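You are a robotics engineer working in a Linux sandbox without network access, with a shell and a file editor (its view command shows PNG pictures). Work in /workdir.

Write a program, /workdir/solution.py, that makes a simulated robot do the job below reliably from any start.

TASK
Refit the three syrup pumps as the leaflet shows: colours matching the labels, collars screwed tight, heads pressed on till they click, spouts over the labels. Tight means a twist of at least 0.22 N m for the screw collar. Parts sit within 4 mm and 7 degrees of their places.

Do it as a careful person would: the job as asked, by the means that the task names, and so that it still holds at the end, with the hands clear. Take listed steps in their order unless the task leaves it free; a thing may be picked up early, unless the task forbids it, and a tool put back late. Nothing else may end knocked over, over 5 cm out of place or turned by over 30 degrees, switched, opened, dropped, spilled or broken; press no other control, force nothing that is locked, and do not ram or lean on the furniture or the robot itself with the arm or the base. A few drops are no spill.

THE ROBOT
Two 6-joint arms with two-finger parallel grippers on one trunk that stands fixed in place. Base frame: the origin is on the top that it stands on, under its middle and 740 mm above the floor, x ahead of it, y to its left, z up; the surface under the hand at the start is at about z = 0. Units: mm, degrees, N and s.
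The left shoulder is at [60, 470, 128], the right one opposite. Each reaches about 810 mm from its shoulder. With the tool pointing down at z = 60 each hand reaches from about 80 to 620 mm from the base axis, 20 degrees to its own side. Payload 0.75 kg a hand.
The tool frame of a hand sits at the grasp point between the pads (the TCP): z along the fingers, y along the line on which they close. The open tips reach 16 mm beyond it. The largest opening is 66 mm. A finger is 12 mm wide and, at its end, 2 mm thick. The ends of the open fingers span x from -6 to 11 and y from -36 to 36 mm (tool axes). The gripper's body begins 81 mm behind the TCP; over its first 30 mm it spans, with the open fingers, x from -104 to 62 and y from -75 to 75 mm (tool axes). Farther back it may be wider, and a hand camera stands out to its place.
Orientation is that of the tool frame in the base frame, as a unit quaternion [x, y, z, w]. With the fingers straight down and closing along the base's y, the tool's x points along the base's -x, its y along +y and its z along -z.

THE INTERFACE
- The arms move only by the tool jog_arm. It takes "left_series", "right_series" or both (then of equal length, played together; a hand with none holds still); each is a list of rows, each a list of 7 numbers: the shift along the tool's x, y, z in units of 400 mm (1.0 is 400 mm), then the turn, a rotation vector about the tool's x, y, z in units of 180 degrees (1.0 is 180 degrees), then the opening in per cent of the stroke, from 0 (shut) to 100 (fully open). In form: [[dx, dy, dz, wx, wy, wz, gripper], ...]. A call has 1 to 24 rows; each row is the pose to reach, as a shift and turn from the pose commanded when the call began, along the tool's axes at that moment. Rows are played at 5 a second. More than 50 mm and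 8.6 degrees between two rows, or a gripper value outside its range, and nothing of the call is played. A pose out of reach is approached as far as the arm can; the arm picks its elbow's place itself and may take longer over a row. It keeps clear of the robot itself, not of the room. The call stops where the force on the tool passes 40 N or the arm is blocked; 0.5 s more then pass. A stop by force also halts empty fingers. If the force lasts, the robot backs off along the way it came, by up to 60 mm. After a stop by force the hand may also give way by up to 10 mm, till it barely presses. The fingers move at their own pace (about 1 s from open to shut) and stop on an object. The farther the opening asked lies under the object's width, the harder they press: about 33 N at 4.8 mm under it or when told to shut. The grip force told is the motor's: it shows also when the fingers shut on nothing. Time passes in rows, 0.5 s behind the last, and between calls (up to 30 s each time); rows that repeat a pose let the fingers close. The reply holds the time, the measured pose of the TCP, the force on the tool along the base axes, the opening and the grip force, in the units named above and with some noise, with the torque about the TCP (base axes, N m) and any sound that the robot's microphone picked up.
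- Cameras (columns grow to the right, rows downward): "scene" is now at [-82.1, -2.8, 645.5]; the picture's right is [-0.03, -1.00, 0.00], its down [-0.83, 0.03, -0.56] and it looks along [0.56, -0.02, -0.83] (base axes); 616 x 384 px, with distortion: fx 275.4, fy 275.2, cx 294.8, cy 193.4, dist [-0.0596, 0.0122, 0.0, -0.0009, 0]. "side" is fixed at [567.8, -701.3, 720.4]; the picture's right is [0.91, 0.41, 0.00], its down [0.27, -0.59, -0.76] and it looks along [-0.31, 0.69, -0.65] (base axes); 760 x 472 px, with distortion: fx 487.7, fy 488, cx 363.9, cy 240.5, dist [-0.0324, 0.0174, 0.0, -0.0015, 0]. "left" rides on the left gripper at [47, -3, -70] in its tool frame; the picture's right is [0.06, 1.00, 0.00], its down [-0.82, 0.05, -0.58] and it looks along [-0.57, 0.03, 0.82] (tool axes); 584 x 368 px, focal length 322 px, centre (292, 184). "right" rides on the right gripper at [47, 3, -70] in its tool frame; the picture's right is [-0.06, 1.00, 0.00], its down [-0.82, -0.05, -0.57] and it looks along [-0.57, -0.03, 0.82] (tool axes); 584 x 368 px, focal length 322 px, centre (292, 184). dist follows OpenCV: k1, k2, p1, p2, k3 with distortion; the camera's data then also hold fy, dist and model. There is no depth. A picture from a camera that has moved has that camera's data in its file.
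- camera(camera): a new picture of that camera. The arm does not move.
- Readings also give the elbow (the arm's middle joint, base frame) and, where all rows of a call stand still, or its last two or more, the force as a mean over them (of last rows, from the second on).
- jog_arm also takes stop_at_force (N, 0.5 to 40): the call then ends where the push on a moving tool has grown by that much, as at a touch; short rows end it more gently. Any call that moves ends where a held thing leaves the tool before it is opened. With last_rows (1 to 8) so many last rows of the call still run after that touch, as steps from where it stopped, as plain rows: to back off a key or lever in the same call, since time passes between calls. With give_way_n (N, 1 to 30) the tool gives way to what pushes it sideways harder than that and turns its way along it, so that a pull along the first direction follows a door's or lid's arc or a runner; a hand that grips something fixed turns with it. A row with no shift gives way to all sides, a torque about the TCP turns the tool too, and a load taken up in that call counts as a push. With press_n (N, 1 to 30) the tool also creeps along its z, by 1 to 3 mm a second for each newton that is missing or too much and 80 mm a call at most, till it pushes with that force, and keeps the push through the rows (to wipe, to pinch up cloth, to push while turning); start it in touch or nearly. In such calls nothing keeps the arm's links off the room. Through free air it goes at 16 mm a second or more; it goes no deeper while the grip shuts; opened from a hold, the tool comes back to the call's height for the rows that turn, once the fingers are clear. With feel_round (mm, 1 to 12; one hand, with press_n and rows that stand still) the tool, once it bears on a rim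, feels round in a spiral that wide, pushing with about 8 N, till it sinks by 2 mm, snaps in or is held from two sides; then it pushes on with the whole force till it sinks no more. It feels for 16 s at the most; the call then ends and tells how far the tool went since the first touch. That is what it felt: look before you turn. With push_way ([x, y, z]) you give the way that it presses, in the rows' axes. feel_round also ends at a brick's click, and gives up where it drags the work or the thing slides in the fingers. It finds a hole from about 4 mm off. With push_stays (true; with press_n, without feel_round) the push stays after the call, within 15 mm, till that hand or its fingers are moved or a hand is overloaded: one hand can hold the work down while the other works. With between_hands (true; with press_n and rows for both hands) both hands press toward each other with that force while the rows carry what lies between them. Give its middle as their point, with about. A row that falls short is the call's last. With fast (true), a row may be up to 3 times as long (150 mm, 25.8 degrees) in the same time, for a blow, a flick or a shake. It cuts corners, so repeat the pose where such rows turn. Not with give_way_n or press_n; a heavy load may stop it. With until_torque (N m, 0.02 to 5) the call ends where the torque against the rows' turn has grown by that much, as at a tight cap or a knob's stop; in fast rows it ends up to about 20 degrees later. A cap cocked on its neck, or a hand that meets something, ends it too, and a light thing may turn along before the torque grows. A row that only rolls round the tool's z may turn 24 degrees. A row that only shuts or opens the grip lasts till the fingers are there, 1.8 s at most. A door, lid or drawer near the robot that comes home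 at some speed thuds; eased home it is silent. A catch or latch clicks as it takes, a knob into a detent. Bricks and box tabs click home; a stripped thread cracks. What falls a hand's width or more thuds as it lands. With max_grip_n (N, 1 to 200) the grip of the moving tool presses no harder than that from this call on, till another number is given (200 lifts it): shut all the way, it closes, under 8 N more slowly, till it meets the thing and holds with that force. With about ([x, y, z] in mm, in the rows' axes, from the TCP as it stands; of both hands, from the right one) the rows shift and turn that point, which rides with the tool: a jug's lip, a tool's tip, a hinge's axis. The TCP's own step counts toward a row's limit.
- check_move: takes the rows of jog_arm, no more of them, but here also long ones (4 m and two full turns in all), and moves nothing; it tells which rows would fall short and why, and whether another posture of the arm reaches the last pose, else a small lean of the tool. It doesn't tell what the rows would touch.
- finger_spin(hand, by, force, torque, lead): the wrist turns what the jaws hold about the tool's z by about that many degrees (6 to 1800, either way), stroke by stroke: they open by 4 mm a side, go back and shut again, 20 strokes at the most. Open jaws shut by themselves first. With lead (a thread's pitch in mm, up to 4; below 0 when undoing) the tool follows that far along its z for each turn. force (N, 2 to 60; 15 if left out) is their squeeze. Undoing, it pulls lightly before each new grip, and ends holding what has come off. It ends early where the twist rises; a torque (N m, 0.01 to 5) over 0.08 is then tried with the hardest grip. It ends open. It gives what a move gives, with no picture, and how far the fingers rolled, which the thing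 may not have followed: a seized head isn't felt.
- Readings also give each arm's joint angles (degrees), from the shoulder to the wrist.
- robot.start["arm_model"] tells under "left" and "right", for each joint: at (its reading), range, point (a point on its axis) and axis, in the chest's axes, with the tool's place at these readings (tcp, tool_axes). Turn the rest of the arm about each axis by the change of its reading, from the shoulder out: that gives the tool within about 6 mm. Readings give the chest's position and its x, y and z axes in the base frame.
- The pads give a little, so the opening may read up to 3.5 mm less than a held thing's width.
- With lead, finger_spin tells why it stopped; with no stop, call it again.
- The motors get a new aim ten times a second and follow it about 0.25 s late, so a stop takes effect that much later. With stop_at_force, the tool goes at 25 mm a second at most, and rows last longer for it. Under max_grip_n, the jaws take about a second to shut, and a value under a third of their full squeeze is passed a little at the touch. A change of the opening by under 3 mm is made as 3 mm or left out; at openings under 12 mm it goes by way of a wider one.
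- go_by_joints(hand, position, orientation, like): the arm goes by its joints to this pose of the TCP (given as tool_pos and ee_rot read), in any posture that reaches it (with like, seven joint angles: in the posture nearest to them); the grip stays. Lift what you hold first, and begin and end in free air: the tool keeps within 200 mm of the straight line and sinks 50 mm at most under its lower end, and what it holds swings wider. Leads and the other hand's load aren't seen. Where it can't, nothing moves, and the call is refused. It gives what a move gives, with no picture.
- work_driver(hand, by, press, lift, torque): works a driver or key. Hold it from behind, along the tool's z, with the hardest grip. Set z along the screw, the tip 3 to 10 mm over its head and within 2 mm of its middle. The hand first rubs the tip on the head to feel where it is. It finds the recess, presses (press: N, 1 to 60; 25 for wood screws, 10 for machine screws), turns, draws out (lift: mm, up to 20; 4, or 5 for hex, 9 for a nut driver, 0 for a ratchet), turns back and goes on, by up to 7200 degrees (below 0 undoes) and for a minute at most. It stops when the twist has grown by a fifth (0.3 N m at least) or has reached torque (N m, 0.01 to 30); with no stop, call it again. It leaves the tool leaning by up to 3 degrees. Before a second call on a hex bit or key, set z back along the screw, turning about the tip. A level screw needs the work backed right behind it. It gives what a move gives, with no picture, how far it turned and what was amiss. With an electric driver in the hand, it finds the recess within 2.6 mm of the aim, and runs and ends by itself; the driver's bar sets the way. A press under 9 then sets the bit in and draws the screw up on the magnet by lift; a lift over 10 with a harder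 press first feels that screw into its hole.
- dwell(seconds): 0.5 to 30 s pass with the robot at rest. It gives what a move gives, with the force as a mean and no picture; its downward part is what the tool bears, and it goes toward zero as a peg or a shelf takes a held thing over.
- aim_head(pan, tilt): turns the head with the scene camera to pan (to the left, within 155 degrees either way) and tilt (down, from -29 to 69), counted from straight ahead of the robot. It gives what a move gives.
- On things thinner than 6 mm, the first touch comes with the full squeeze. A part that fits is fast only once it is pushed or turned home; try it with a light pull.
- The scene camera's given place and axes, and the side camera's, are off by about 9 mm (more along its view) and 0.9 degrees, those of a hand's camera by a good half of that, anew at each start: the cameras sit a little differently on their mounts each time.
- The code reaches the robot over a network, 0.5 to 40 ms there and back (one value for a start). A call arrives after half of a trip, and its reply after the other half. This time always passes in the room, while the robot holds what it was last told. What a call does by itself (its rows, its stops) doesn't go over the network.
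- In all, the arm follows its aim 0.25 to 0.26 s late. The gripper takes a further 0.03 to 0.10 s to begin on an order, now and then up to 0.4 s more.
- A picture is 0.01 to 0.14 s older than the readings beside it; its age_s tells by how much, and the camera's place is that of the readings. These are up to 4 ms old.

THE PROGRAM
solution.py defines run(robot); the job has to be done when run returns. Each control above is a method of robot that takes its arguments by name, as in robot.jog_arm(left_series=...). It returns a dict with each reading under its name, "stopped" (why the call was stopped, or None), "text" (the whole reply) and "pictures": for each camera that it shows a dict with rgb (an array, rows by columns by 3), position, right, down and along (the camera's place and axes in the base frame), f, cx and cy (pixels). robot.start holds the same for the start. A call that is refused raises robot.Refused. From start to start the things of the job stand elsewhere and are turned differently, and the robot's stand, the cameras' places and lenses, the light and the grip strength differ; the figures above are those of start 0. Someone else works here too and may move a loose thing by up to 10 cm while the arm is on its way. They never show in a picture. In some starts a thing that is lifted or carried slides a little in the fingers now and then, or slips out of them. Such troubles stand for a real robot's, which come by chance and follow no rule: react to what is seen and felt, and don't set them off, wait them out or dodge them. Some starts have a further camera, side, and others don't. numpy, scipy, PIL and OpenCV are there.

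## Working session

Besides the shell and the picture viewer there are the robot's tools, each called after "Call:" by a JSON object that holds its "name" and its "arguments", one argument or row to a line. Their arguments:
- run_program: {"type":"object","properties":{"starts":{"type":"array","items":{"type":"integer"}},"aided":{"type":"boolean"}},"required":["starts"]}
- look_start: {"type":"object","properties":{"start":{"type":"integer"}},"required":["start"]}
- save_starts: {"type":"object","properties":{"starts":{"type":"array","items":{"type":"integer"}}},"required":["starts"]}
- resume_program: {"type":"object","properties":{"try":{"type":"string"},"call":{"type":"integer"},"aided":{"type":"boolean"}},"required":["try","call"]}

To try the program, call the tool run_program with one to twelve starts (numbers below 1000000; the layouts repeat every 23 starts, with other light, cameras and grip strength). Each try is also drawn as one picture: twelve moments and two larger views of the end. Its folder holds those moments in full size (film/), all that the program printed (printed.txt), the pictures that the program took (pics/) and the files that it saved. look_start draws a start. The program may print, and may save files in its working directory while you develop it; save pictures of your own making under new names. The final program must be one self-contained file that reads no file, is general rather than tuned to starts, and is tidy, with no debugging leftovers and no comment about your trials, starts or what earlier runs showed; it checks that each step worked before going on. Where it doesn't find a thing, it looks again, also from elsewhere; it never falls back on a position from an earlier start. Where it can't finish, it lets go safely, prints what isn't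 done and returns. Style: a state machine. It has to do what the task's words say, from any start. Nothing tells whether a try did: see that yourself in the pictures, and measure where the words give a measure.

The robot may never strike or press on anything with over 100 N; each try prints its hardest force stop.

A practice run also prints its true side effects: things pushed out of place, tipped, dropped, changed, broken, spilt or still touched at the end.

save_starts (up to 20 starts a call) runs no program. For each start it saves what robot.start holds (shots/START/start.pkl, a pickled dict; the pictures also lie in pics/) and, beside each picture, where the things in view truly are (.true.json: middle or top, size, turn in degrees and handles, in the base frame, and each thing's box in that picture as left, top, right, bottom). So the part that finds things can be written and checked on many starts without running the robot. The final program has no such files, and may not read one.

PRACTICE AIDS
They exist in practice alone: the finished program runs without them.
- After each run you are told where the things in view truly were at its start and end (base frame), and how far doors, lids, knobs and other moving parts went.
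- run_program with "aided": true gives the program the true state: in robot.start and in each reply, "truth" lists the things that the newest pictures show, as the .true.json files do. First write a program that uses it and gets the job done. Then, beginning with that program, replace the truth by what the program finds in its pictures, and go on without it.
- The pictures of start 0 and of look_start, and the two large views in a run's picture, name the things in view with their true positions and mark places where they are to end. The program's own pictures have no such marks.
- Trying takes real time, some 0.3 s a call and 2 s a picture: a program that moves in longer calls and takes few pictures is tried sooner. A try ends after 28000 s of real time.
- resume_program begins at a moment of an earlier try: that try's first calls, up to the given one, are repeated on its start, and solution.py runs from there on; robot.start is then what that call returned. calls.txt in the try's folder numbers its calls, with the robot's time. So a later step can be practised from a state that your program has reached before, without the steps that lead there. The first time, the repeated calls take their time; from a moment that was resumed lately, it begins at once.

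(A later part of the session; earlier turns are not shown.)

```bash
cd /workdir && cat src/20_arm.py src/30_cell.py
```

```text
# ---------------------------------------------------------------- moving one arm

FRICTION = rad([0.20, 0.16, 0.48, 0.06, 0.16, 0.22])     # how far each joint trails its command
SHOULDER_FRICTION = rad([0, 0.0012, 0, 0, 0, 0])         # and how much farther for each mm of the wrist's reach
SAG = rad([0.0, 0.8, 0.6, 0.0, 0.0, 0.0])
COMPLIANCE = rad([0.22, 0.22, 0.22, 0.55, 0.55, 0.55]) / 1000     # per N mm
STROKE = 66.0
TUCKED = rad([0, -22, 88, 0, 112, 0])
PAD = np.array([3.2, 0.0, 11.0])            # the middle between the pads, in the tool frame
AIM = unit(np.array([-0.39, 0.0, 0.92]))    # the hand camera's line of sight just past the fingertips


class Setback(Exception):
    """A step did not work out."""


class Arm:
    """One arm. Poses are true poses: the readings, corrected by what calibration has found."""

    def __init__(self, robot, side):
        self.robot, self.side = robot, side
        self.kin = Kinematics(robot.start, side)
        self.calibration = Calibration(self.kin)
        self.lead = np.zeros(6)
        self.opening = STROKE
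        self.load = np.zeros((0, 3))
        self.read(robot.start)
        self.lens = View(robot.start["pictures"][side])
        self.calibration.note_mount(self.joints, self.lens.pose)

    def read(self, reply):
        coarse = rad(np.array(reply[self.side + "_joint angles"])[JOINTS])
        jac = self.kin.jacobian(coarse)[:3]
        miss = np.array(reply[self.side + "_tool_pos"]) - self.kin.forward(coarse).at
        self.joints = coarse + np.linalg.solve(jac.T @ jac + np.eye(6) * 4e4, jac.T @ miss)
        self.gap = reply[self.side + "_finger_gap"]
        self.force = np.array(reply[self.side + "_wrist_force"])
        self.twist = -np.array(reply[self.side + "_torque"]) @ self.kin.forward(self.joints).axes[:, 2]
        self.stopped, self.text = reply.get("stopped"), reply.get("text", "")

    def pose(self):
        return self.calibration.tool(self.joints)

    def solve(self, tool):
        q = self.kin.inverse(self.calibration.base.inverse() * tool)
        if q is None or self.kin.margin(q - self.calibration.offsets) < rad(1.5):
            return None
        return q - self.calibration.offsets

    def body(self, q, gap, loaded=True):
        """The balls of the hand with its load, of the forearm, and of the upper arm."""
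        tcp, axes, (shoulder, _, elbow, wrist, _, _), joint_axes = self.kin.frames(q + self.calibration.offsets)
        finger = FINGER_BALLS + [0, gap / 2, 0, 0]
        load = self.load if loaded else self.load[:0]
        hand = np.vstack([finger, finger * [1, -1, 1, 1], HAND_BALLS, np.c_[load, np.ones(len(load))]])
        hand[:, :3] = Pose(tcp, axes)(hand[:, :3])
        crook = shoulder + rot_of(-joint_axes[1] * np.arctan2(UPPER_ARM[0], UPPER_ARM[2])) @ unit(elbow - shoulder) * 300
        parts = hand, balls(elbow, wrist, 32, 7), balls(shoulder, crook, (45, 32), 7)
        return [np.c_[self.calibration.base(part[:, :3]), part[:, 3]] for part in parts]

    def mounted(self, view, tool, gap):
        """The view as this hand's camera has it from a tool pose, with the fingers in its way."""
        view.tool, view.pose, view.clear = tool, tool * self.calibration.mount, np.ones_like(view.clear)
        for sign in (1, -1):
            view.hide(tool((FINGER_HULL + [0, gap / 2, 0]) * [1, sign, 1]))
        return view

    def look(self):
        view = View(self.robot.camera(camera=self.side)["pictures"][self.side])
        view.reported = view.pose
        self.calibration.note_mount(self.joints, view.reported)
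        return self.mounted(view, self.calibration.tool(self.calibration.joints_of(view.reported)), self.gap)

    def outlook(self):
        """What the camera can see past the fingers and their load, in the tool frame."""
        view = self.mounted(copy.copy(self.lens), Pose(), max(self.gap, self.opening))
        view.hide(self.load)
        return view

    def friction(self, q):
        return FRICTION + SHOULDER_FRICTION * norm((self.kin.frames(q)[2][3] - self.kin.shoulder)[:2])

    def jog(self, rows, **options):
        rows = [[*row, 100 * self.opening / STROKE] for row in np.array(rows, float).tolist()]
        self.read(self.robot.jog_arm(**{self.side + "_series": rows}, **options))

    def play(self, path, pressing=False, **options):
        """One call through a list of joint vectors, each joint led by its friction."""
        command = self.joints + self.lead - SAG
        into = self.kin.forward(command).inverse()
        rows, last, before = [], self.joints, self.joints
        lead = np.clip(self.lead, -self.friction(last), self.friction(last))
        for q in path:
            moving = abs(q - last) > rad(0.025)
            lead, last = np.where(moving, self.friction(q) * np.sign(q - last), lead), np.where(moving, q, last)
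            for between in self.spaced(command, [q + lead - SAG], 48, 8.3):
                step = into * self.kin.forward(between)
                rows.append([*(step.at / 400), *(vec_of(step.axes) / np.pi)])
            command = q + lead - SAG
        self.jog(rows, **options)
        behind, friction = command + SAG - self.joints, self.friction(self.joints)
        if self.stopped:
            self.lead = np.zeros(6)
        elif pressing:
            self.lead = behind
        else:
            sliding = (self.joints - before) * np.sign(lead) > rad(0.12)
            self.lead = np.where(sliding, lead, np.clip(behind, -friction, friction))

    def spaced(self, start, corners, length, turn=6.0):
        """The joint-space path through the corners, cut into steps of this length and turn at most."""
        path = []
        for a, b in zip([start] + corners[:-1], corners):
            moves = [self.kin.jacobian(a + (b - a) * s) @ (b - a) for s in np.linspace(0, 1, 2 + int(4 * norm(b - a)))]
            count = int(max(max(norm(move[:3]) / length, norm(move[3:]) / rad(turn)) for move in moves)) + 1
            path += [a + (b - a) * (k + 1) / count for k in range(count)]
        return path

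    def follow(self, path):
        for k in range(0, len(path), 19):
            self.play(path[k:k + 19] + path[k:k + 19][-1:])
            if self.stopped:
                raise Setback(f"the {self.side} arm was stopped: {self.stopped}")

    def line(self, tool, step):
        """Joint vectors along the straight line to a tool pose."""
        start = self.pose()
        twist = start.twist_to(tool)
        count = int(max(norm(twist[:3]) / step, norm(twist[3:]) / rad(5))) + 1
        path = [self.solve(start.moved(twist * (k + 1) / count)) for k in range(count)]
        if any(q is None for q in path) or abs(np.diff([self.joints] + path, axis=0)).max() > rad(45):
            raise Setback(f"the {self.side} arm can't reach along a line")
        return path

    def glide(self, tool, step=10.0):
        self.follow(self.line(tool, step))

    def land(self, tool, point=PAD, tolerance=1.0):
        """Glide slowly, and again while a point of the tool is off its place."""
        for _ in range(3):
            self.glide(tool, 4)
            if norm((tool(point) - self.pose()(point)) * [1, 1, 0.4]) < tolerance:
                return

    def probe(self, tool, force):
        """Glide until a touch with this force; tells whether there was one."""
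        path = self.line(tool, 5)
        for k in range(0, len(path), 20):
            self.play(path[k:k + 20], stop_at_force=force)
            if self.stopped:
                return True
        return False

    def press(self, point, force):
        """Press straight down with a point of the tool, which is in touch; then ease off. Tells whether it clicked."""
        q = self.joints
        bend = COMPLIANCE * (self.kin.jacobian(q + self.calibration.offsets, point)[:3].T @ (-force * UP))
        self.play([q + bend * share for share in (0.2, 0.4, 0.6, 0.8, 1, 1, 1)], pressing=True)
        heard = self.text
        self.play([self.joints] * 2)
        return any(sound in heard + self.text for sound in ("snap", "click"))

    def roll(self, by, sink=0.0, step=8.0, **options):
        """Turn about the tool's z by some degrees, while sinking along it."""
        count = int(abs(by) / step) + 1
        shares = np.r_[np.arange(1, count + 1) / count, 1]
        self.jog(np.outer(shares, [0, 0, sink / 400, 0, 0, by / 180]), **options)
        self.lead[5] = self.friction(self.joints)[5] * np.sign(by) * self.kin.signs[5]

    def rolled(self):
        return deg(self.joints[5] * self.kin.signs[5])

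    def grip(self, opening):
        """Move the fingers alone."""
        self.opening, before = opening, self.joints
        self.jog(np.zeros((3, 6)))
        self.lead = self.lead + before - self.joints


# ---------------------------------------------------------------- both arms about the station

def best_of(choices, cost):
    """The least cost and its choice; (inf, None) if there is no finite one."""
    return min([(np.inf, None)] + [(cost(choice), choice) for choice in choices], key=lambda pair: pair[0])


class Cell:
    """Both arms, the station and other obstacles, and ways between these."""

    def __init__(self, robot):
        self.robot = robot
        self.arms = [Arm(robot, side) for side in ("left", "right")]
        self.obstacles, self.leaflet = Obstacles(), Obstacles()
        self.obstacles.put("table", block(Pose(), 5000, -100, 0))
        self.obstacles.put("robot", post((0, 0), 52, 75), *[post(arm.kin.shoulder, 104, 22) for arm in self.arms])
        self.parked = {arm: np.vstack([MAST_BALLS, *arm.body(TUCKED, STROKE)]) for arm in self.arms}
        self.station = None
        self.fitted = {colour: [] for colour in COLOURS}
        self.head_mount = Pose()
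        self.random = np.random.default_rng(0)

    def other(self, arm):
        return self.arms[arm is self.arms[0]]

    def clearances(self, arm, q, gap, spared=(), loaded=True, others=None):
        """The arm's distances from the obstacles and the robot, and that from where a leaflet may stand."""
        hand, forearm, upper = arm.body(q, gap, loaded)
        moving = np.vstack([hand, forearm])
        everything = np.vstack([moving, upper])
        own = np.vstack([upper, balls(arm.kin.shoulder * [1, 1, 0.2], arm.kin.shoulder * [1, 1, 0.7], 62, 3)])
        return (np.r_[self.obstacles.gaps(moving, spared), ball_gap(hand, own),
                      ball_gap(moving, self.parked[self.other(arm)] if others is None else others),
                      2 * (SIDE_WALLS - abs(everything[:, 1]) - everything[:, 3]).min()],
                self.leaflet.gaps(hand)[0] if self.station else np.inf)

    def unease(self, arm, tool, gap, spared=(), least=0.0, loaded=False):
        """How awkward a tool pose is; infinite if it is out of reach or collides."""
        q = arm.solve(tool)
        if q is None:
            return np.inf
        clearances, leaflet = self.clearances(arm, q, gap, spared, loaded)
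        if clearances.min() < least:
            return np.inf
        return (np.sum(np.maximum(0, least + 20 - clearances) ** 2) / 100 + max(0, 10 - leaflet) / 15
                + max(0, 8 - deg(arm.kin.margin(q))) / 3 + (q[3] / rad(35)) ** 2 + (q[5] / rad(130)) ** 2)

    def travel(self, arm, goal, margin=15.0):
        """Go to a posture through free air, by the first way that is clear."""
        other, gap = self.other(arm), max(arm.gap, arm.opening)
        others = np.vstack([MAST_BALLS, *other.body(other.joints, STROKE)])

        def slack(q):
            clearances, leaflet = self.clearances(arm, q, gap, others=others)
            return np.r_[clearances, leaflet + margin]

        def tucked(q, share):
            return q + (TUCKED - q) * [0, 1, 1, 1, 1, 0] * share

        def free(vias):
            path = arm.spaced(arm.joints, vias + [goal], 12)
            for k in self.random.permutation(len(path)):
                near = [gaps - 1.5 + 0.15 * 12 * steps for gaps, steps in zip(ends, (k + 1, len(path) - 1 - k))]
                if (slack(path[k]) < np.minimum(np.minimum(*near), margin)).any():
                    return False
            return True

        ends = slack(arm.joints), slack(goal)
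        ways = [[tucked(arm.joints + (goal - arm.joints) * at, share) for at in places] for share, places in (
            (0, ()), (0.15, (0.5,)), (0.15, (0, 1)), (0.3, (0.5,)), (0.3, (0, 1)), (0.6, (0, 1)), (1, (0, 1)))]
        for attempt in range(300):
            vias = ways[attempt] if attempt < len(ways) else [
                tucked(q, self.random.random()) + self.random.normal(0, 0.2, 6) for q in (arm.joints, goal)]
            if all(arm.kin.margin(q) > rad(2) for q in vias) and free(vias):
                return arm.follow(arm.spaced(arm.joints, vias + [goal], 36))
        raise Setback(f"the {arm.side} arm has no free way")

    def park(self, arm):
        if abs(arm.joints - TUCKED).max() > rad(5):
            self.travel(arm, TUCKED)

    def go(self, arm, tool):
        """Bring the tool to a pose, with the other arm out of the way."""
        q = arm.solve(tool)
        if q is None:
            raise Setback(f"the {arm.side} arm can't reach")
        self.park(self.other(arm))
        self.travel(arm, q)

    def withdraw(self, arm):
        """Rise until the hand and its load are clear of everything."""
        for height in range(0, 140, 10):
            q = arm.solve(raised(arm.pose(), height))
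            if q is not None and self.clearances(arm, q, arm.gap)[0].min() > 12:
                return arm.glide(raised(arm.pose(), height), 6) if height else None

    def viewpoint(self, arm, target, distance, axes):
        """The tool pose from which the camera sees the target from this distance, or None if it is hidden."""
        eye = target - axes @ AIM * distance
        if self.obstacles.gaps(balls(eye, target + unit(eye - target) * 35, 0, 30)).min() > 0:
            return Pose(eye - axes @ arm.calibration.mount.at, axes)

    def look_at(self, points, distance, tilts=(-15, 0, 20)):
        """The arm that sees these points best and its picture of them; None if neither does."""
        def cost(choice):
            arm, tool = choice
            unease = self.unease(arm, tool, STROKE, least=15) if tool else np.inf
            if unease == np.inf:
                return unease
            return (unease + 8 * (1 - outlooks[arm].shows(tool.inverse()(points)))
                    + 0.5 * abs(arm.solve(tool) - arm.joints).max())

        outlooks = {arm: arm.mounted(copy.copy(arm.lens), Pose(), STROKE) for arm in self.arms}
        _, choice = best_of([(arm, self.viewpoint(arm, points.mean(0), distance, tool_down(rad(yaw), rad(tilt))))
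                             for arm in self.arms for yaw in range(0, 360, 20) for tilt in tilts], cost)
        if choice:
            arm, tool = choice
            arm.opening = STROKE
            self.go(arm, tool)
            return arm, arm.look()

    def scene_view(self):
        for arm in self.arms:
            self.park(arm)
        view = View(self.robot.camera(camera="scene")["pictures"]["scene"])
        view.pose = view.pose * self.head_mount
        for arm in self.arms:
            view.hide_balls(np.vstack(arm.body(arm.joints, STROKE)))
        return view

    def find_station(self):
        """Look for the station with the head camera, in other directions too if need be."""
        for pan in (None, 0, 45, -45):
            if pan is not None:
                self.robot.aim_head(pan=pan, tilt=55)
            view = self.scene_view()
            finds = [scan(view, station_shape, turned(Pose(place), 180, 5), grid(25, 5))
                     for place in peaks(view, "green", STATION_TOP, DISC_RADIUS, 3)]
            score, pose = max(finds, key=lambda find: find[0], default=(0, None))
            if score > 0.3:
                return self.set_station(Fit([view], station_shape, pose, freedom((10, 10, 0), (0, 0, 5)), (4, 3, 2)).pose)
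        raise Setback("the station is nowhere to be seen")

    def track_station(self, view):
        """Correct the station's place from a hand's view; tells whether it is still about there."""
        view = copy.copy(view)
        view.clear = view.clear.copy()
        for colour, kinds in self.fitted.items():
            for kind in kinds:
                skin = self.seat(colour, kind.seat)(kind.shape.skin)
                view.hide(skin[skin[:, 2] > STATION_TOP])
        _, pose = scan(view, station_shape, [Pose(self.station.at * [1, 1, 0], self.station.axes)], grid(9, 1.5))
        fit = Fit([view], station_shape, pose, freedom((3, 3, 1), (0, 0, 1)), (5, 3, 2, 2))
        note("station", fit.count, fit.quality, self.station.twist_to(fit.pose) * [1, 1, 1, 0, 0, 57.3])
        if fit.count > 30 and fit.quality > 0.3:
            self.set_station(fit.pose)
            return True
        return False

    def set_station(self, pose):
        self.station = pose
        self.obstacles.put("station", block(pose, STATION_HALF + 3, -100, STATION_TOP))
        self.leaflet.put("leaflet", block(pose * Pose([215, -50, 130], rot_y(rad(-60))), (160, 280), -999, 0))
        for colour, kinds in self.fitted.items():
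            self.obstacles.put(colour, post(pose(NECKS[colour]), 17, NECK_TOP),
                               *[one for kind in kinds for one in blocks_of(kind, self.seat(colour, kind.seat))])

    def seat(self, colour, height):
        """A part's pose on a pump, with its foot at this height and its x over the label."""
        return self.station * Pose(NECKS[colour] + height * UP, rot_z(np.pi))

    def calibration_postures(self, arm, count):
        """Postures that see the station, as unlike each other as may be; the first one sees it from afar."""
        heading = bearing(self.station.at - arm.kin.shoulder)
        choices = []
        for _ in range(600):
            y, yaw, tilt, lean, roll, distance = self.random.uniform([-70, -60, -5, -10, -45, 170], [70, 60, 35, 10, 45, 290])
            axes = tool_down(heading + rad(yaw), rad(tilt)) @ rot_of([rad(lean), 0, 0]) @ rot_z(rad(roll))
            tool = self.viewpoint(arm, self.station([0, y, NECK_TOP]), distance, axes)
            q = arm.solve(tool) if tool else None
            if q is not None and arm.kin.margin(q) > rad(4):
                clearances, leaflet = self.clearances(arm, q, STROKE)
                if clearances.min() > 45 and leaflet > 0:
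                    choices.append((q, distance - abs(y)))
        if len(choices) < count:
            raise Setback(f"the {arm.side} arm can't look at the station")
        postures = np.array([q for q, _ in choices])
        chosen = [int(np.argmax([overview for _, overview in choices]))]
        while len(chosen) < count:
            apart = norm((postures[:, None] - postures[chosen]) / postures.std(0), axis=2).min(1)
            chosen.append(int(np.argmax(apart)))
        order = chosen[:1]
        while len(order) < count:
            order.append(min(set(chosen) - set(order), key=lambda k: abs(postures[k] - postures[order[-1]]).max()))
        return postures[order]

    def calibrate(self, arm):
        """Learn how far the arm and its camera are from their readings, from many views of the station."""
        calibration, pictures = arm.calibration, []
        self.park(self.other(arm))
        for q in self.calibration_postures(arm, 14):
            self.travel(arm, q, 40)
            view = arm.look()
            view.clear[:] = 1
            pictures.append(view.rgb)
            fit = Fit([view], bare_station_shape, coarse_station(view, self.station, 90), freedom(30, 8), (12, 8, 5, 3, 2, 2))
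            if fit.count > 120 and fit.quality > 0.4:
                calibration.sightings.append((view.reported, *calibration.sighting(view, fit)))
                calibration.solve(self.station)
        if len(calibration.sightings) < 8:
            raise Setback(f"the {arm.side} camera doesn't see the station well enough")
        view.develop(np.quantile(pictures, 0.7, axis=0))
        view.pose = calibration.mount
        fit = Fit([view], finger_shape(arm.gap), Pose(), freedom(3, 1))
        if fit.quality > 0.6:
            calibration.fingers = calibration.sighting(view, fit)
        rest = calibration.solve(self.station)
        note("calibrated", arm.side, len(calibration.sightings), fit.quality, rest, deg(calibration.offsets))

    def anchor(self):
        """Put the station where the two calibrated arms say that it stands, and set the head camera right by it."""
        seen = [arm.calibration.base(arm.kin.shoulder) for arm in self.arms]
        true = [arm.kin.shoulder for arm in self.arms]
        turn = rot_z(wrap(bearing(true[0] - true[1]) - bearing(seen[0] - seen[1])))
        self.set_station(Pose((np.mean(true, 0) - turn @ np.mean(seen, 0)) * [1, 1, 0], turn) * self.station)
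        for arm in self.arms:
            arm.calibration.solve(self.station)
        view = self.scene_view()
        fit = Fit([view], bare_station_shape, coarse_station(view, self.station, 20), freedom(10, 1), (5, 3, 2, 2))
        if fit.quality > 0.3:
            self.head_mount = self.head_mount * view.pose.inverse() * self.station * fit.pose.inverse() * view.pose
        note("anchored", self.station.at, deg(bearing(self.station.axes[:, 0])), fit.quality)
```

```bash
cd /workdir && cat src/34_stock.py src/40_plan.py
```

```text
# ---------------------------------------------------------------- finding the parts

LOOSE_KINDS = (COLLAR, *HEADS.values())
NEAR = 450.0        # from farther off, a camera doesn't make out what a holder holds


class Thing:
    """A part that has been seen, in a holder or loose."""

    def __init__(self, kind, pose, holder=None):
        self.kind, self.pose, self.holder = kind, pose, holder
        self.shape = kind.stored if holder else kind.shape

    def middle(self):
        return self.pose(self.kind.shape.height / 2 * UP)


def sighted(view, thing, span, turn=0):
    """Look for a standing thing within a span and a turn of its pose: the outline's score, and its fit."""
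    step = max(1.5, norm(thing.pose.at - view.pose.at) / 300)
    guesses = turned(thing.pose, turn, max(turn / 12, 7.5)) if thing.shape.spout else [thing.pose]
    score, pose = scan(view, thing.shape, guesses, grid(span, step))
    return score, Fit([view], thing.shape, pose, freedom((3, 3, 1), (0, 0, 5)), (4, 3, 2))


class Stock:
    """The holders and parts that have been seen; each is an obstacle, too."""

    def __init__(self, cell):
        self.cell = cell
        self.holders = {}
        self.things = []
        self.mirages = []

    def of(self, kind):
        return [thing for thing in self.things if thing.kind is kind]

    def add(self, thing):
        for old in [old for old in self.things if norm(old.middle() - thing.middle()) < 22]:
            self.drop(old)
        self.things.append(thing)
        self.cell.obstacles.put(thing, *blocks_of(thing.kind, thing.pose))

    def drop(self, thing):
        if thing in self.things:
            self.things.remove(thing)
            self.cell.obstacles.put(thing)

    def put_holder(self, holder, pose):
        """Record where a holder stands; if that is a new place, what it holds has to be looked at again."""
        old = self.holders.get(holder)
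        if old and (norm(old.at - pose.at) > 10 or abs(old.axes[:, 0] @ pose.axes[:, 1]) > 0.1):
            self.empty(holder)
        self.holders[holder] = pose
        low, high = holder.shape.low, holder.shape.high
        self.cell.obstacles.put(holder, *[block(pose * Pose((a + b) / 2), (b - a)[:2] / 2, -100, (b - a)[2] / 2)
                                          for a, b in zip(low, high)])

    def empty(self, holder):
        for thing in [thing for thing in self.things if thing.holder is holder]:
            self.drop(thing)

    def track_holder(self, view, holder):
        """Tells whether a holder is still about where it was."""
        _, pose = scan(view, holder.shape, turned(self.holders[holder], 4, 2), grid(8, 2))
        fit = Fit([view], holder.shape, pose, freedom((3, 3, 1), (0, 0, 2)), (5, 3, 2))
        note("holder", holder.name, fit.count, fit.quality, fit.pose.at - self.holders[holder].at)
        return fit.quality > 0.25

    def note(self, view):
        """Take in all that a view shows."""
        cell = self.cell
        view.hide_balls(np.vstack([MAST_BALLS, [0, 0, 30, 55]] + [np.r_[arm.kin.shoulder[:2], 40, 75] for arm in cell.arms]))
        view.hide(cell.station(np.array(list(itertools.product(*zip(-STATION_HALF - 3, STATION_HALF + 3), (0, NECK_TOP))))))
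        for colour, kinds in cell.fitted.items():
            for kind in kinds:
                view.hide(cell.seat(colour, kind.seat)(1.1 * kind.shape.skin))
        self.note_holders(view)
        for holder, pose in self.holders.items():
            if norm(pose.at - view.pose.at) < NEAR:
                self.note_slots(view, holder, pose)
        self.note_loose(view)

    def note_holders(self, view):
        finds = {holder: [scan(view, holder.shape, turned(Pose(place), 90, 6), grid(45, 5))
                          for place in peaks(view, "blue", holder.top * 0.6, 60, 3)] + [(0.0, None)]
                 for holder in (STAND, BOARD)}
        pairs = [pair for pair in itertools.product(*finds.values())
                 if not (pair[0][1] and pair[1][1]) or norm(pair[0][1].at - pair[1][1].at) > 95]
        for holder, (score, pose) in zip(finds, max(pairs, key=lambda pair: sum(max(find[0], 0.4) for find in pair))):
            if score > 0.4:
                fit = Fit([view], holder.shape, pose, freedom((5, 5, 1), (0, 0, 4)), (6, 4, 3, 2))
                note("see", holder.name, score, fit.quality, fit.pose.at, deg(bearing(fit.pose.axes[:, 0])))
                if fit.quality > 0.4:
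                    self.put_holder(holder, fit.pose)

    def note_slots(self, view, holder, pose):
        best = {}
        for place, kind in holder.slots:
            thing = Thing(kind, pose * Pose(place), holder)
            score, thing.pose = scan(view, thing.shape, [thing.pose], grid(4, 1))
            best[place[:2]] = max(best.get(place[:2], (0, None)), (score, thing), key=lambda find: find[0])
        note("slots", [(thing and thing.kind.name, round(float(score), 2)) for score, thing in best.values()])
        for score, thing in best.values():
            if score > 0.3:
                self.add(thing)

    def note_loose(self, view):
        far = view.pose.at[2] > NEAR
        for thing in list(self.things):
            if thing.holder:
                view.hide(thing.pose(thing.kind.shape.skin * 1.2))
        for kind in LOOSE_KINDS:
            finds = []
            for place in peaks(view, kind.shape.tone, kind.shape.height / 2, kind.shape.radii.max(), 6):
                if not (far and any(kind is k and norm(place - at)[()] < 25 for k, at in self.mirages)):
                    score, fit = sighted(view, Thing(kind, Pose(place)), 12, 180)
                    if score > 0.3:
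                        note("see", kind.name, score, fit.quality, fit.pose.at, deg(bearing(fit.pose.axes[:, 0])))
                    if score > 0.45 and fit.quality > 0.35:
                        finds.append((score, Thing(kind, fit.pose)))
            for _, thing in sorted(finds, key=lambda find: find[0])[-3 if kind is COLLAR else -1:]:
                for old in self.of(kind) if kind is not COLLAR else ():
                    self.drop(old)
                self.add(thing)

    def views(self, kind, around):
        """Ever more views in which a kind of part may be found: from the head, of its holder, and of the whole table."""
        yield self.cell.scene_view()
        targets = [(pose(np.array([place for place, _ in holder.slots]) + 35 * UP + (holder is STAND) * 60 * UP), distance)
                   for distance in (230, 280) for holder, pose in self.holders.items() if kind in holder.kinds]
        places = [np.array([[x, y, 10.0]]) for x in (40, 190, 340, 490) for y in range(-480, 481, 160)]
        targets += [(place, 300) for place in sorted(places, key=lambda place: norm(place - around))]
        for points, distance in targets:
            looked = self.cell.look_at(points, distance)
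            if looked:
                yield looked[1]


# ---------------------------------------------------------------- choosing a grasp

APPROACH = 45.0     # how far behind a grasp the hand stops to look
HOVER = 14.0        # how far over its entry a part is brought through free air
SPREAD = 18.0       # how much wider than a part the fingers open
TURNS = rad(np.arange(-180, 180, 10))
SPOUT_TURNS = [turn for turn in TURNS if abs(np.sin(turn)) < 0.66]


class Berth:
    """Where a part is let go, how far above that it first meets something, and the obstacles that it may touch there."""

    def __init__(self, pose, lead_in, spared=()):
        self.pose, self.lead_in, self.spared = pose, lead_in, spared


def grasp_pose(kind, pose, turn, pitch):
    axes = pose.axes @ tool_down(turn, pitch)
    return Pose(pose(kind.grip * UP) - axes @ PAD, axes)


def summed(costs):
    """The sum of costs that are worked out one by one, up to the first infinite one."""
    total = 0.0
    for cost in costs:
        total += cost
        if total == np.inf:
            break
    return total


def pick_cost(cell, arm, thing, tool):
    return summed(cell.unease(arm, pose, thing.kind.width + SPREAD, (thing,))
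                  for pose in (tool, raised(tool, thing.kind.lift), backed(tool, APPROACH)))


def place_cost(cell, arm, kind, berth, tool):
    return summed(cell.unease(arm, pose, kind.width + SPREAD, berth.spared)
                  for pose in (raised(tool, berth.lead_in + HOVER + 5), tool, backed(tool, APPROACH)))


def plan_move(cell, thing, berth):
    """The easiest way to bring a thing to a berth with one grasp: its cost, and the arm, turn and pitch."""
    kind, best = thing.kind, (np.inf, None)

    def pick(turn):
        return pick_cost(cell, arm, thing, grasp_pose(kind, thing.pose, turn, pitch))

    def place(turn):
        return place_cost(cell, arm, kind, berth, grasp_pose(kind, berth.pose, turn, pitch))

    for pitch, arm in itertools.product(rad(np.arange(0, 45, 5)), cell.arms):
        toll = (pitch / rad(18)) ** 2
        if toll > best[0]:
            break
        if kind.shape.spout:
            cost, turn = best_of(SPOUT_TURNS, lambda turn: summed(step(turn) for step in (place, pick)))
        else:
            cost, turn = best_of(TURNS, pick)
            cost += best_of(TURNS, place)[0] if cost + toll < best[0] else 0
        if cost + toll < best[0]:
            best = (cost + toll, (arm, turn, pitch))
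    return best


def plan_relay(cell, thing, berth):
    """A free spot on the table by way of which a thing can go to a berth in two moves: the cost, and the spot."""
    def cost(spot):
        return summed(plan_move(cell, start, end)[0] for start, end in (
            (thing, spot), (Thing(thing.kind, spot.pose), berth)))

    places = [np.array([x, y, 0.0]) for x in range(80, 420, 30) for y in range(-240, 241, 30)]
    places = [place for place in places
              if cell.obstacles.gaps(np.array([[*place[:2], 20, 0]]), ("table", thing)).min() > 58
              and cell.leaflet.gaps(np.array([[*place[:2], 20, 0]]))[0] > 40]
    places.sort(key=lambda place: abs(place[1] - (berth.pose.at[1] + thing.pose.at[1]) / 4) + 0.3 * abs(place[0] - 200))
    return best_of([Berth(Pose(place, berth.pose.axes), 0, (thing,)) for place in places[:12:2]], cost)
```

```bash
cd /workdir && cat src/50_machine.py dev/logger.py dev/lib.py dev/fake.py dev/mont.py; ls runs runs/017 | head -60; ls runs/017/pics | head; ls runs/017/pics | wc -l
```

```text
# ---------------------------------------------------------------- the job

JOBS = [(kind[colour] if isinstance(kind, dict) else kind, colour)
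        for kind in (BARREL, SPRING, PLUNGERS, COLLAR, HEADS) for colour in COLOURS]
SETBACKS = 10       # as many are put up with for one part
NUDGES = 1.5 * np.array([[0, 0, 0], [0, 0, 0], [1, 0, 0], [-1, 0, 0], [0, 1, 0], [0, -1, 0]])
TIGHT = 0.38        # as read: the twist that is asked for, the wrist's friction, and a margin
THREAD_PITCH = 3.0
WRIST_RANGE = 163.0


class Refit:
    """The state machine. Each state does and checks one thing, and returns the next state."""

    def __init__(self, robot):
        self.robot = robot
        self.cell = Cell(robot)
        self.stock = Stock(self.cell)
        self.jobs = list(JOBS)
        self.ready = False
        self.arm = self.cell.arms[0]
        self.thing = self.held = self.spot = None
        self.begin_job()

    def begin_job(self):
        self.setbacks = 0
        self.on_pump = self.fast = False
        self.last_seen = self.thing.pose.at if self.thing else np.array([235.0, 0, 0])

    def run(self, state):
        while state:
            try:
                enter(self, state)
                state = state()
            except (Setback, self.robot.Refused) as setback:
                print(f"{state.__name__}: {setback}")
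                self.setbacks += 1
                state = self.recover if self.setbacks < SETBACKS else self.give_up

    @property
    def kind(self):
        return self.jobs[0][0]

    @property
    def colour(self):
        return self.jobs[0][1]

    def berth(self):
        kind = self.kind
        return self.spot or Berth(self.cell.seat(self.colour, kind.release), kind.entry - kind.release, (self.colour,))

    # States

    def prepare(self):
        self.cell.find_station()
        for arm in self.cell.arms:
            self.cell.calibrate(arm)
        self.cell.anchor()
        self.ready = True
        return self.choose

    def choose(self):
        """Pick a part, an arm and a grasp for the next job."""
        if not self.jobs:
            return self.finish
        self.spot = None
        if not self.stock.of(self.kind):
            return self.search
        plans = {thing: plan_move(self.cell, thing, self.berth()) for thing in self.stock.of(self.kind)}
        cost, self.thing = best_of(plans, lambda thing: plans[thing][0])
        self.thing = self.thing or next(iter(plans))
        if cost > 25 and self.kind in LOOSE_KINDS:
            detour, spot = plan_relay(self.cell, self.thing, self.berth())
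            if detour + 8 < cost:
                self.spot = spot
                plans[self.thing] = plan_move(self.cell, self.thing, spot)
        if not plans[self.thing][1]:
            self.stock.drop(self.thing)
            raise Setback(f"no grasp for the {self.kind.name}")
        self.arm, self.turn, self.pitch = plans[self.thing][1]
        note("plan", self.kind.name, self.colour, self.thing.pose.at, plans[self.thing][0], self.arm.side,
             deg(self.turn), deg(self.pitch), self.spot and self.spot.pose.at)
        return self.approach

    def search(self):
        for view in self.stock.views(self.kind, self.last_seen):
            self.stock.note(view)
            if self.stock.of(self.kind):
                return self.choose
        self.setbacks += SETBACKS // 2
        raise Setback(f"no {self.kind.name} is to be seen")

    def approach(self):
        """Go near the part, see where exactly it is, and bring the open fingers round it."""
        arm, thing, kind = self.arm, self.thing, self.kind
        arm.opening = kind.width + SPREAD
        self.last_seen = thing.pose.at
        self.cell.go(arm, backed(grasp_pose(kind, thing.pose, self.turn, self.pitch), APPROACH))
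        first = arm.look()
        score, fit = sighted(first, thing, 15, 30)
        note("first", score, fit.quality, thing.pose.twist_to(fit.pose) * [1, 1, 1, 0, 0, 57.3])
        if thing.holder and not self.stock.track_holder(first, thing.holder):
            self.stock.empty(thing.holder)
            raise Setback(f"the {thing.holder.name} has been moved")
        if score < 0.3 or fit.quality < 0.35:
            self.stock.drop(thing)
            self.stock.mirages.append((kind, thing.pose.at))
            self.stock.note(first)
            raise Setback(f"the {kind.name} isn't where it was")
        thing.pose = fit.pose
        self.stock.add(thing)
        if pick_cost(self.cell, arm, thing, grasp_pose(kind, thing.pose, self.turn, self.pitch)) == np.inf:
            raise Setback(f"the {kind.name} needs another grasp")
        arm.glide(backed(grasp_pose(kind, thing.pose, self.turn, self.pitch), 15))
        second = arm.look()
        fit = Fit([second], thing.shape, thing.pose, freedom(1, (0, 0, 2)), (4, 3, 2))
        note("second", fit.quality, thing.pose.twist_to(fit.pose) * [1, 1, 1, 0, 0, 57.3])
        if fit.quality < 0.25:
            raise Setback(f"the {kind.name} has moved")
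        thing.pose = Fit([first, second], thing.shape, thing.pose, freedom((3, 3, 1), (0, 0, 5)), (3, 2)).pose
        arm.land(grasp_pose(kind, thing.pose, self.turn, self.pitch), tolerance=1.6)
        return self.grasp

    def grasp(self):
        arm, thing, kind = self.arm, self.thing, self.kind
        arm.grip(0)
        note("gripped", arm.gap, arm.force)
        self.need_hold()
        self.held = arm.pose().inverse() * thing.pose
        self.held.at[1] -= self.held(kind.grip * UP)[1]
        arm.load = self.held(kind.shape.skin)
        self.stock.drop(thing)
        self.refusals = 0
        arm.glide(raised(arm.pose(), kind.lift), 8)
        self.need_hold()
        return self.carry

    def carry(self):
        """Bring the part beside its berth, and see from there how the station stands."""
        arm, berth = self.arm, self.berth()
        _, self.spin = best_of([0.0] if self.kind.shape.spout else TURNS, lambda spin: place_cost(
            self.cell, arm, self.kind, berth, spun(berth.pose, spin) * self.held.inverse()))
        if self.spin is None:
            self.refusals += 3
            raise Setback(f"the {self.kind.name} can't be brought to its place in this grasp")
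        if not self.spot:
            self.cell.go(arm, self.lookout())
            self.need_hold()
            view = arm.look()
            self.see_held(view)
            view.hide(view.tool(arm.load))
            if not self.cell.track_station(view):
                self.cell.find_station()
                raise Setback("the station has been moved")
        return self.insert

    def insert(self):
        """Lower the part into its berth; where it catches, lift it and try a little aside."""
        arm, berth = self.arm, self.berth()
        self.cell.go(arm, raised(self.letting_go(), berth.lead_in + HOVER))
        for nudge in NUDGES:
            self.need_hold()
            self.see_held(arm.look())
            tool = self.letting_go().moved(np.r_[nudge, 0, 0, 0])
            self.on_pump = not self.spot
            arm.land(raised(tool, berth.lead_in + 4), self.held.at)
            note("mouth", (arm.pose() * self.held).at - berth.pose.at - berth.lead_in * UP)
            arm.probe(raised(tool, -2), 11)
            self.need_hold()
            short = (arm.pose() * self.held).at[2] - berth.pose.at[2]
            note("in", (arm.pose() * self.held).at - berth.pose.at, arm.force, arm.stopped)
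            if short < np.clip(0.6 * berth.lead_in, 3.5, 8):
                return self.press if self.kind.shape.spout and not self.spot else self.release
            arm.glide(raised(tool, berth.lead_in + HOVER), 6)
        self.refusals += 1
        raise Setback(f"the {self.kind.name} doesn't go in")

    def press(self):
        """Press the head on while still holding it."""
        for force in (15, 20):
            self.fast = self.arm.press(PAD, force)
            note("pressed", force, self.fast, (self.arm.pose() * self.held).at - self.berth().pose.at, self.arm.gap)
            if self.fast:
                self.arm.press(PAD, 10)
                break
        return self.release

    def release(self):
        arm = self.arm
        self.let_go()
        arm.glide(backed(arm.pose(), APPROACH))
        if not self.spot:
            return self.check
        self.stock.add(Thing(self.kind, spun(self.spot.pose, self.spin), self.thing.holder))
        return self.choose

    def check(self):
        """Look at the pump: is the part on it, and how does it sit?"""
        kind, arm = self.kind, self.arm
        top = self.cell.seat(self.colour, kind.seat)(kind.shape.skin[-8:])
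        view = arm.look() if arm.outlook().shows(arm.pose().inverse()(top)) > 0.7 else None
        self.seen = self.on_the_pump(view) if view else None
        if not self.seen:
            looked = self.cell.look_at(top, 140)
            if looked:
                self.arm, view = looked
                self.seen = self.on_the_pump(view)
        if not self.seen:
            self.on_pump = self.fast = False
            raise Setback(f"the {kind.name} isn't on the {self.colour} pump")
        off = self.cell.seat(self.colour, kind.seat).twist_to(self.seen)
        note("sits", off * [1, 1, 1, 0, 0, 57.3])
        if kind is COLLAR and not self.fast:
            return self.screw
        if kind.shape.spout and abs(off[5]) > rad(4):
            return self.turn_spout
        if kind.shape.spout and not self.fast:
            return self.press_top
        self.cell.fitted[self.colour].append(kind)
        self.cell.set_station(self.cell.station)
        self.jobs.pop(0)
        self.begin_job()
        return self.choose

    def screw(self):
        """Run the collar down, stroke by stroke, and tighten it."""
        cell, opening = self.cell, 58.0
        _, arm = best_of(cell.arms, lambda arm: summed(
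            cell.unease(arm, self.on_axis(arm, height, roll), opening, (self.colour,))
            for height in (120, 200) for roll in range(-150, 151, 60)))
        if not arm:
            raise Setback("neither arm stands upright over the collar")
        self.arm, arm.opening = arm, opening
        cell.go(arm, self.on_axis(arm, 200, -WRIST_RANGE))
        if not cell.track_station(arm.look()):
            cell.find_station()
            raise Setback("the station has been moved")
        turned_by = 0.0
        while turned_by < 1600:
            arm.glide(self.on_axis(arm, 124, -WRIST_RANGE)) if turned_by == 0 else None
            arm.land(self.on_axis(arm, 120, -WRIST_RANGE), PAD * UP, 1.2)
            arm.grip(0)
            note("stroke", turned_by, arm.gap, arm.pose()(PAD * UP) - cell.seat(self.colour, 0).at, arm.force)
            if arm.gap < 2 * COLLAR.shape.radii[0] - 5:
                raise Setback("the fingers don't hold the collar")
            start = arm.rolled()
            while arm.rolled() < WRIST_RANGE - 12 and not self.fast:
                before, by = arm.rolled(), min(WRIST_RANGE - arm.rolled(), 170)
                arm.roll(by, by / 360 * THREAD_PITCH, until_torque=0.12)
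                note("turned", arm.rolled(), arm.force, arm.twist, arm.stopped)
                self.fast = bool(arm.stopped) and self.tighten()
                if arm.rolled() < before + 3:
                    break
            turned_by += max(arm.rolled() - start, 100)
            arm.grip(opening if self.fast else 52)
            if self.fast:
                arm.glide(raised(arm.pose(), 80))
                return self.check
            arm.roll(-WRIST_RANGE - arm.rolled(), step=23)
        raise Setback("the collar doesn't get tight")

    def turn_spout(self):
        """Grip the head on its pump, and turn its spout over the label."""
        kind = self.kind
        thing = Thing(kind, self.seen)
        berth = Berth(self.cell.seat(self.colour, self.seen.at[2]), 0, (self.colour,))
        _, plan = plan_move(self.cell, thing, berth)
        if not plan:
            raise Setback("no grasp for turning the spout")
        self.setbacks += 1
        self.arm, turn, pitch = plan
        arm, tool = self.arm, grasp_pose(kind, self.seen, turn, pitch)
        arm.opening = kind.width + SPREAD
        self.cell.go(arm, backed(tool, APPROACH))
        arm.land(tool)
        arm.grip(0)
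        self.need_hold()
        arm.glide(berth.pose * self.seen.inverse() * arm.pose(), 2)
        self.let_go()
        arm.glide(backed(arm.pose(), APPROACH))
        return self.check

    def press_top(self):
        """Press the head on with the shut fingertips."""
        tip, top = PAD + 5 * UP, self.seen(self.kind.shape.height * UP)
        _, choice = best_of([(arm, Pose(top - axes @ tip, axes)) for arm in self.cell.arms
                             for axes in (tool_down(yaw) for yaw in TURNS)], lambda choice: summed(
            self.cell.unease(choice[0], raised(choice[1], height), 0, (self.colour,)) for height in (0, APPROACH)))
        if not choice:
            raise Setback("neither arm stands upright over the head")
        self.arm, tool = choice
        arm = self.arm
        arm.opening = 0.0
        self.cell.go(arm, raised(tool, 25))
        arm.land(raised(tool, 6), tip)
        arm.probe(raised(tool, -5), 6)
        self.fast = any(arm.press(tip, force) for force in (18, 25, 32))
        arm.opening = self.kind.width + SPREAD
        arm.glide(raised(tool, 30))
        if not self.fast:
            raise Setback("the head doesn't click")
        return self.check

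    def recover(self):
        """Get clear, and go on from what is true now."""
        if not self.ready:
            return self.prepare
        arm = self.arm
        arm.grip(arm.opening)
        if self.held and self.holds():
            self.cell.withdraw(arm)
            if self.refusals >= 2:
                self.spot = Berth(self.thing.pose, self.kind.lift - 15, (self.thing.holder,))
            return self.carry
        self.let_go()
        self.cell.withdraw(arm)
        return self.check if self.on_pump else self.choose

    def give_up(self):
        """Put back what is in the hand, and stop."""
        try:
            if self.held and self.holds():
                self.cell.withdraw(self.arm)
                tool = self.thing.pose * self.held.inverse()
                self.cell.go(self.arm, raised(tool, self.kind.lift))
                self.arm.probe(tool, 8)
        except (Setback, self.robot.Refused) as setback:
            print(f"give_up: {setback}")
        return self.finish

    def finish(self):
        for arm in (self.arm, self.cell.other(self.arm)):
            try:
                arm.load = arm.load[:0]
                if arm.opening < arm.gap + 5:
                    arm.grip(min(arm.gap + SPREAD, STROKE))
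                self.cell.withdraw(arm)
                self.cell.park(arm)
            except (Setback, self.robot.Refused) as setback:
                print(f"finish: {setback}")
        print("Not done: " + ", ".join(f"{kind.name} ({colour} pump)" for kind, colour in self.jobs)
              if self.jobs else "All three pumps are refitted.")

    # What the states share

    def holds(self):
        return -4.5 < self.arm.gap - self.kind.width < 3.5

    def need_hold(self):
        if not self.holds():
            raise Setback(f"the {self.kind.name} isn't between the fingers")

    def let_go(self):
        arm = self.arm
        self.held, arm.load = None, arm.load[:0]
        if arm.opening < arm.gap + 5:
            arm.grip(min(max(arm.gap, self.kind.width) + SPREAD, STROKE))

    def letting_go(self):
        """The tool pose at which the held part is in its berth."""
        return spun(self.berth().pose, self.spin) * self.held.inverse()

    def lookout(self):
        """A tool pose beside the berth, from which the camera sees the pump's disc past the held part."""
        arm, outlook = self.arm, self.arm.outlook()
        hover = raised(self.letting_go(), self.berth().lead_in + HOVER + 5)
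        disc = self.cell.seat(self.colour, STATION_TOP)(circle_edge(0 * UP, DISC_RADIUS + 4, 24)[:, 0])
        side = unit(hover.axes[:, 1] * [1, 1, 0])
        ways = np.array([np.cross(side, UP), side, UP])
        shifts = np.array(list(itertools.product((-90, -60, -30, 0, 30, 60, 90), (-60, -40, 40, 60), (0, 25, 50)))) @ ways
        _, tool = best_of([Pose(hover.at + shift, hover.axes) for shift in shifts], lambda tool: (
            10 * (1 - outlook.shows(tool.inverse()(disc))) + norm(tool.at - hover.at) / 50
            + 0.3 * self.cell.unease(arm, tool, arm.gap, least=12, loaded=True)))
        return tool or hover

    def see_held(self, view):
        """Correct the held part's pose, should it have slid in the fingers."""
        kind, pose = self.kind, view.tool * self.held
        across = unit(np.cross(view.tool.axes[:, 1], pose.axes[:, 2]))
        axes = np.array([across, np.cross(pose.axes[:, 2], across), pose.axes[:, 2]]).T
        fit = Fit([view], kind.shape, pose, freedom((1, 0.3, 1), (0.5, 2, 3), axes, kind.grip * axes[:, 2]), (5, 4, 3, 2, 2))
        twist = pose.twist_to(fit.pose)
        note("held", fit.count, fit.quality, twist[:3] @ axes, deg(twist[3:] @ axes))
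        held_log(self, view)

    def on_the_pump(self, view):
        """The pose of the job's part on its pump, or None if the view doesn't show it there."""
        kind = self.kind
        self.cell.track_station(view)
        seat = self.cell.seat(self.colour, kind.seat)
        if kind is SPRING:
            return seat
        guesses = turned(raised(seat, 6), 45, 5) if kind.shape.spout else [raised(seat, 6)]
        score, pose = scan(view, kind.seated, guesses, grid(8, 1, UP[None])) if kind.seated.tone else (1, seat)
        fit = Fit([view], kind.seated, pose, freedom((0.7, 0.7, 2), (0, 0, 4)), (4, 3, 2))
        note("on pump", score, fit.count, fit.quality)
        return fit.pose

    def on_axis(self, arm, height, roll):
        """The tool upright on the pump's axis, with its pads at a height and its wrist rolled by some degrees."""
        tool = Pose(self.cell.seat(self.colour, height + PAD[2]).at, tool_down(0))
        q = arm.kin.inverse(arm.calibration.base.inverse() * tool)
        return tool if q is None else spun(tool, rad(roll) - (q - arm.calibration.offsets)[5] * arm.kin.signs[5])

    def tighten(self):
        """Creep on from a rise of the twist; tells whether it has come to be tight."""
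        arm, firm = self.arm, 0
        for step in range(16):
            if arm.rolled() > WRIST_RANGE + 6:
                break
            arm.roll(0.5 if firm else 1.5)
            note("creep", arm.rolled(), arm.twist)
            firm = firm + 1 if arm.twist > TIGHT else 0
            if firm == 2:
                return True
            if step >= 4 and arm.twist < 0.12:
                break
        return False


def run(robot):
    refit = Refit(robot)
    refit.run(refit.prepare)


import pickle, time, os, traceback
np.set_printoptions(precision=1,suppress=True,linewidth=200)
class Logged:
    """dev only: logs the calls; pickles as nothing"""
    def __init__(s,r):
        s.r=r; s.start=r.start; s.Refused=r.Refused; s.log=[]; s.t0=time.time(); s.n=0; s.views=[]; s.tag=''; s.job=''; s.out=open('notes.txt','w'); s.last={}
    def __getattr__(s,n):
        if n.startswith('__'): raise AttributeError(n)
        def f(**kw):
            rep=getattr(s.r,n)(**kw); s.n+=1; s.last=rep if n!='camera' else s.last
            s.log.append((s.n,n,kw,{k:v for k,v in rep.items() if k!='pictures'}))
            for l in rep.get('text','').split('\n'):
                if l.startswith(('heard','stopped')) or 'reach' in l: note('>>',l[:150])
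            return rep
        return f
    def save(s):
        pickle.dump(s.log,open('log.pkl','wb')); pickle.dump(s.views,open('views.pkl','wb')); print('calls',s.n,'real %.0f'%(time.time()-s.t0),'cpu %.0f'%time.process_time()); s.out.close()
def note(*a):
    print(ROBOT.n,*['%.2f'%x if isinstance(x,(float,np.floating)) else x for x in a],file=ROBOT.out,flush=True)
def _pp(p): return p and (p.at.copy(),p.axes.copy())
_look=Arm.look
def _logged_look(self):
    v=_look(self); m=ROBOT.machine
    ROBOT.views.append(dict(n=ROBOT.n,side=self.side,jpg=cv2.imencode('.png',v.rgb)[1] if 0 else None,pose=_pp(v.pose),tool=_pp(v.tool),gap=self.gap,tag=ROBOT.tag,job=ROBOT.job,
        held=_pp(m.held),station=_pp(m.cell.station),focal=v.focal,centre=v.centre,thing=_pp(m.thing and m.thing.pose),pic=sum(e[1]=='camera' for e in ROBOT.log))); return v
Arm.look=_logged_look
def held_log(m,v): pass
class _P(pickle.Pickler):
    def persistent_id(s,o):
        if isinstance(o,Logged): return 'ROBOT'
        if isinstance(o,type) and globals().get(o.__name__) is o and o.__module__==Arm.__module__: return 'G:'+o.__name__
        if isinstance(o,View): return 'NONE'
        if isinstance(o,(Kind,Holder,Solid)):
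            for k,v in NAMED.items():
                if v is o: return 'N:'+k
NAMED={}
for _k in(BARREL,SPRING,COLLAR,*PLUNGERS.values(),*HEADS.values()):
    NAMED[_k.name]=_k
    for _a in('shape','stored','seated'): NAMED[_k.name+'.'+_a]=getattr(_k,_a)
NAMED.update(stand=STAND,board=BOARD)
class _U(pickle.Unpickler):
    def persistent_load(s,p): return ROBOT if p=='ROBOT' else None if p=='NONE' else NAMED[p[2:]] if p[0]=='N' else globals()[p[2:]]
def enter(m,state):
    ROBOT.tag=state.__name__; ROBOT.job=m.jobs and (m.kind.name,m.colour); note('==',ROBOT.tag,*(ROBOT.job if ROBOT.tag=='choose' else ()))
    if ROBOT.tag in('choose','recover','screw','check') and ROBOT.n:
        m.resume=ROBOT.tag
        with open(f'state{ROBOT.n}.pkl','wb') as f: _P(f).dump(m)
_print=print
def print(*a,**k):
    if 'file' not in k and not ROBOT.out.closed: note('!!',*a)
    _print(*a,**k)
def run(robot):
    global ROBOT
    ROBOT=robot=Logged(robot)
    try:
        if os.path.exists('/workdir/dev/resume.txt') and robot.start['time']>0:
            run_,n=open('/workdir/dev/resume.txt').read().split(); m=_U(open(f'/workdir/runs/{run_}/state{n}.pkl','rb')).load(); robot.n=int(n)
            st=pickle.load(open('/workdir/shots/0/start.pkl','rb'))
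            for a in m.cell.arms: a.lens=View(st['pictures'][a.side])
            robot.machine=m; m.run(getattr(m,m.resume))
        else: m=robot.machine=Refit(robot); m.run(m.prepare)
    except Exception: traceback.print_exc()
    finally: robot.save()
import glob,pickle,json,sys,time
for _f in sorted(glob.glob('/workdir/src/*.py')): exec(open(_f).read())
from mont import mont
np.set_printoptions(precision=2,suppress=True,linewidth=200)
def draw(view,items,scale=1.0,gamma=0.7):
    im=(255*(view.rgb[:,:,::-1]/255.)**gamma).astype('u1'); im=cv2.resize(im,None,fx=scale,fy=scale,interpolation=cv2.INTER_CUBIC)
    for shape,pose in items:
        for e,t in shape(pose.inverse()(view.pose.at)):
            if len(e):
                for u in view.project(pose(e[:,0])): cv2.circle(im,tuple(np.clip(np.round((u+.5)*scale-.5),-9,9000).astype(int).tolist()),int(scale>2.5),(0,0,255) if t else (0,255,255),-1)
    return im
def crop(im,view,p,scale,w=150,h=None):
    h=h or w; u=((view.project(np.array(p,float))+.5)*scale).astype(int)
    im=cv2.copyMakeBorder(im,h,h,w,w,cv2.BORDER_CONSTANT); u=np.clip(u,0,[im.shape[1]-2*w,im.shape[0]-2*h])
    return im[u[1]:u[1]+2*h,u[0]:u[0]+2*w]
def joints_of(kin,side,reply):
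    coarse = rad(np.array(reply[side + "_joint angles"])[JOINTS]); jac = kin.jacobian(coarse)[:3]
    miss = np.array(reply[side + "_tool_pos"]) - kin.forward(coarse).at
    return coarse + np.linalg.solve(jac.T @ jac + np.eye(6) * 4e4, jac.T @ miss)
def shots(path):
    L=pickle.load(open(path,'rb')); out=[]; last=L[0][2]
    for e in L:
        if e[0]=='camera': out.append((e[1]['camera'],e[2]['pictures'][e[1]['camera']],last))
        else: last=e[2]
    return L[0][2],out
def load_views(run,tag=None):
    out=[]
    for d in pickle.load(open(f'/workdir/runs/{run}/views.pkl','rb')):
        if tag is not None and d['tag']!=tag: continue
        at,ax=d['pose']; v=View(dict(rgb=d['rgb'],position=at,right=ax[:,0],down=ax[:,1],along=ax[:,2],f=322.5,cx=292,cy=184))
        v.tool=Pose(*d['tool']); v.gap=d['gap']; v.n=d['n']; v.tag=d['tag']; v.side=d['side']
        for sg in(1,-1): cv2.fillConvexPoly(v.clear,cv2.convexHull(np.round(v.project(v.tool((FINGER_HULL+[0,v.gap/2,0])*[1,sg,1]))).astype(np.int32)),0)
        out.append(v)
    return out
from lib import *
class Fake:
    def __init__(s,k): s.start=pickle.load(open(f'/workdir/shots/{k}/start.pkl','rb'))
    def camera(s,camera): return s.start
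import cv2, numpy as np, sys
def mont(files, cols, out, scale=1.0, gamma=1.0, labels=None):
    ims=[]
    for i,f in enumerate(files):
        im=cv2.imread(f) if isinstance(f,str) else f
        if gamma!=1: im=(255*(im/255.)**gamma).astype(np.uint8)
        if scale!=1: im=cv2.resize(im,None,fx=scale,fy=scale,interpolation=cv2.INTER_CUBIC if scale>1 else cv2.INTER_AREA)
        im=np.ascontiguousarray(im)
        if labels: cv2.putText(im,str(labels[i]),(4,16),0,0.55,(0,255,255),1)
        ims.append(im)
    h=max(i.shape[0] for i in ims); w=max(i.shape[1] for i in ims)
    rows=(len(ims)+cols-1)//cols
    M=np.zeros((rows*h,cols*w,3),np.uint8)
    for k,im in enumerate(ims):
        M[k//cols*h:k//cols*h+im.shape[0],k%cols*w:k%cols*w+im.shape[1]]=im
    cv2.imwrite(out,M)
runs:
003_start22
004_start0
005_start0
006_start0
006_start1
006_start3
007_start1
008_start1
009_start1
010_start0
011_start0
012_start0
013_start0
014_start0
015_start0
016_start0
017_start0
0ls: cannot access 'runs/017': No such file or directory
ls: cannot access 'runs/017/pics': No such file or directory
ls: cannot access 'runs/017/pics': No such file or directory
```

```bash
cd /workdir && ls runs/017_start0 runs/015_start0 | head -40; ls runs/015_start0/pics | head -30; ls runs/015_start0/pics | wc -l; ls runs/010_start0/pics | wc -l; cat dev/resume.txt; df -h /workdir | tail -1; rm -f dev/resume.txt
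```

```text
runs/015_start0:
calls.txt
film
film.png
log.pkl
pics
printed.txt
solution.py
state272.pkl
views.pkl

runs/017_start0:
calls.txt
film
film.png
log.pkl
pics
printed.txt
solution.py
views.pkl
270_right.json
270_right.png
272_right.json
272_right.png
275_right.json
275_right.png
277_right.json
277_right.png
280_right.json
280_right.png
282_right.json
282_right.png
284_right.json
284_right.png
288_right.json
288_right.png
295_right.json
295_right.png
302_right.json
302_right.png
309_right.json
309_right.png
342_right.json
342_right.png
24
164
/dev/vda        252G  2.3G   79G   3% /cat: dev/resume.txt: No such file or directory
```

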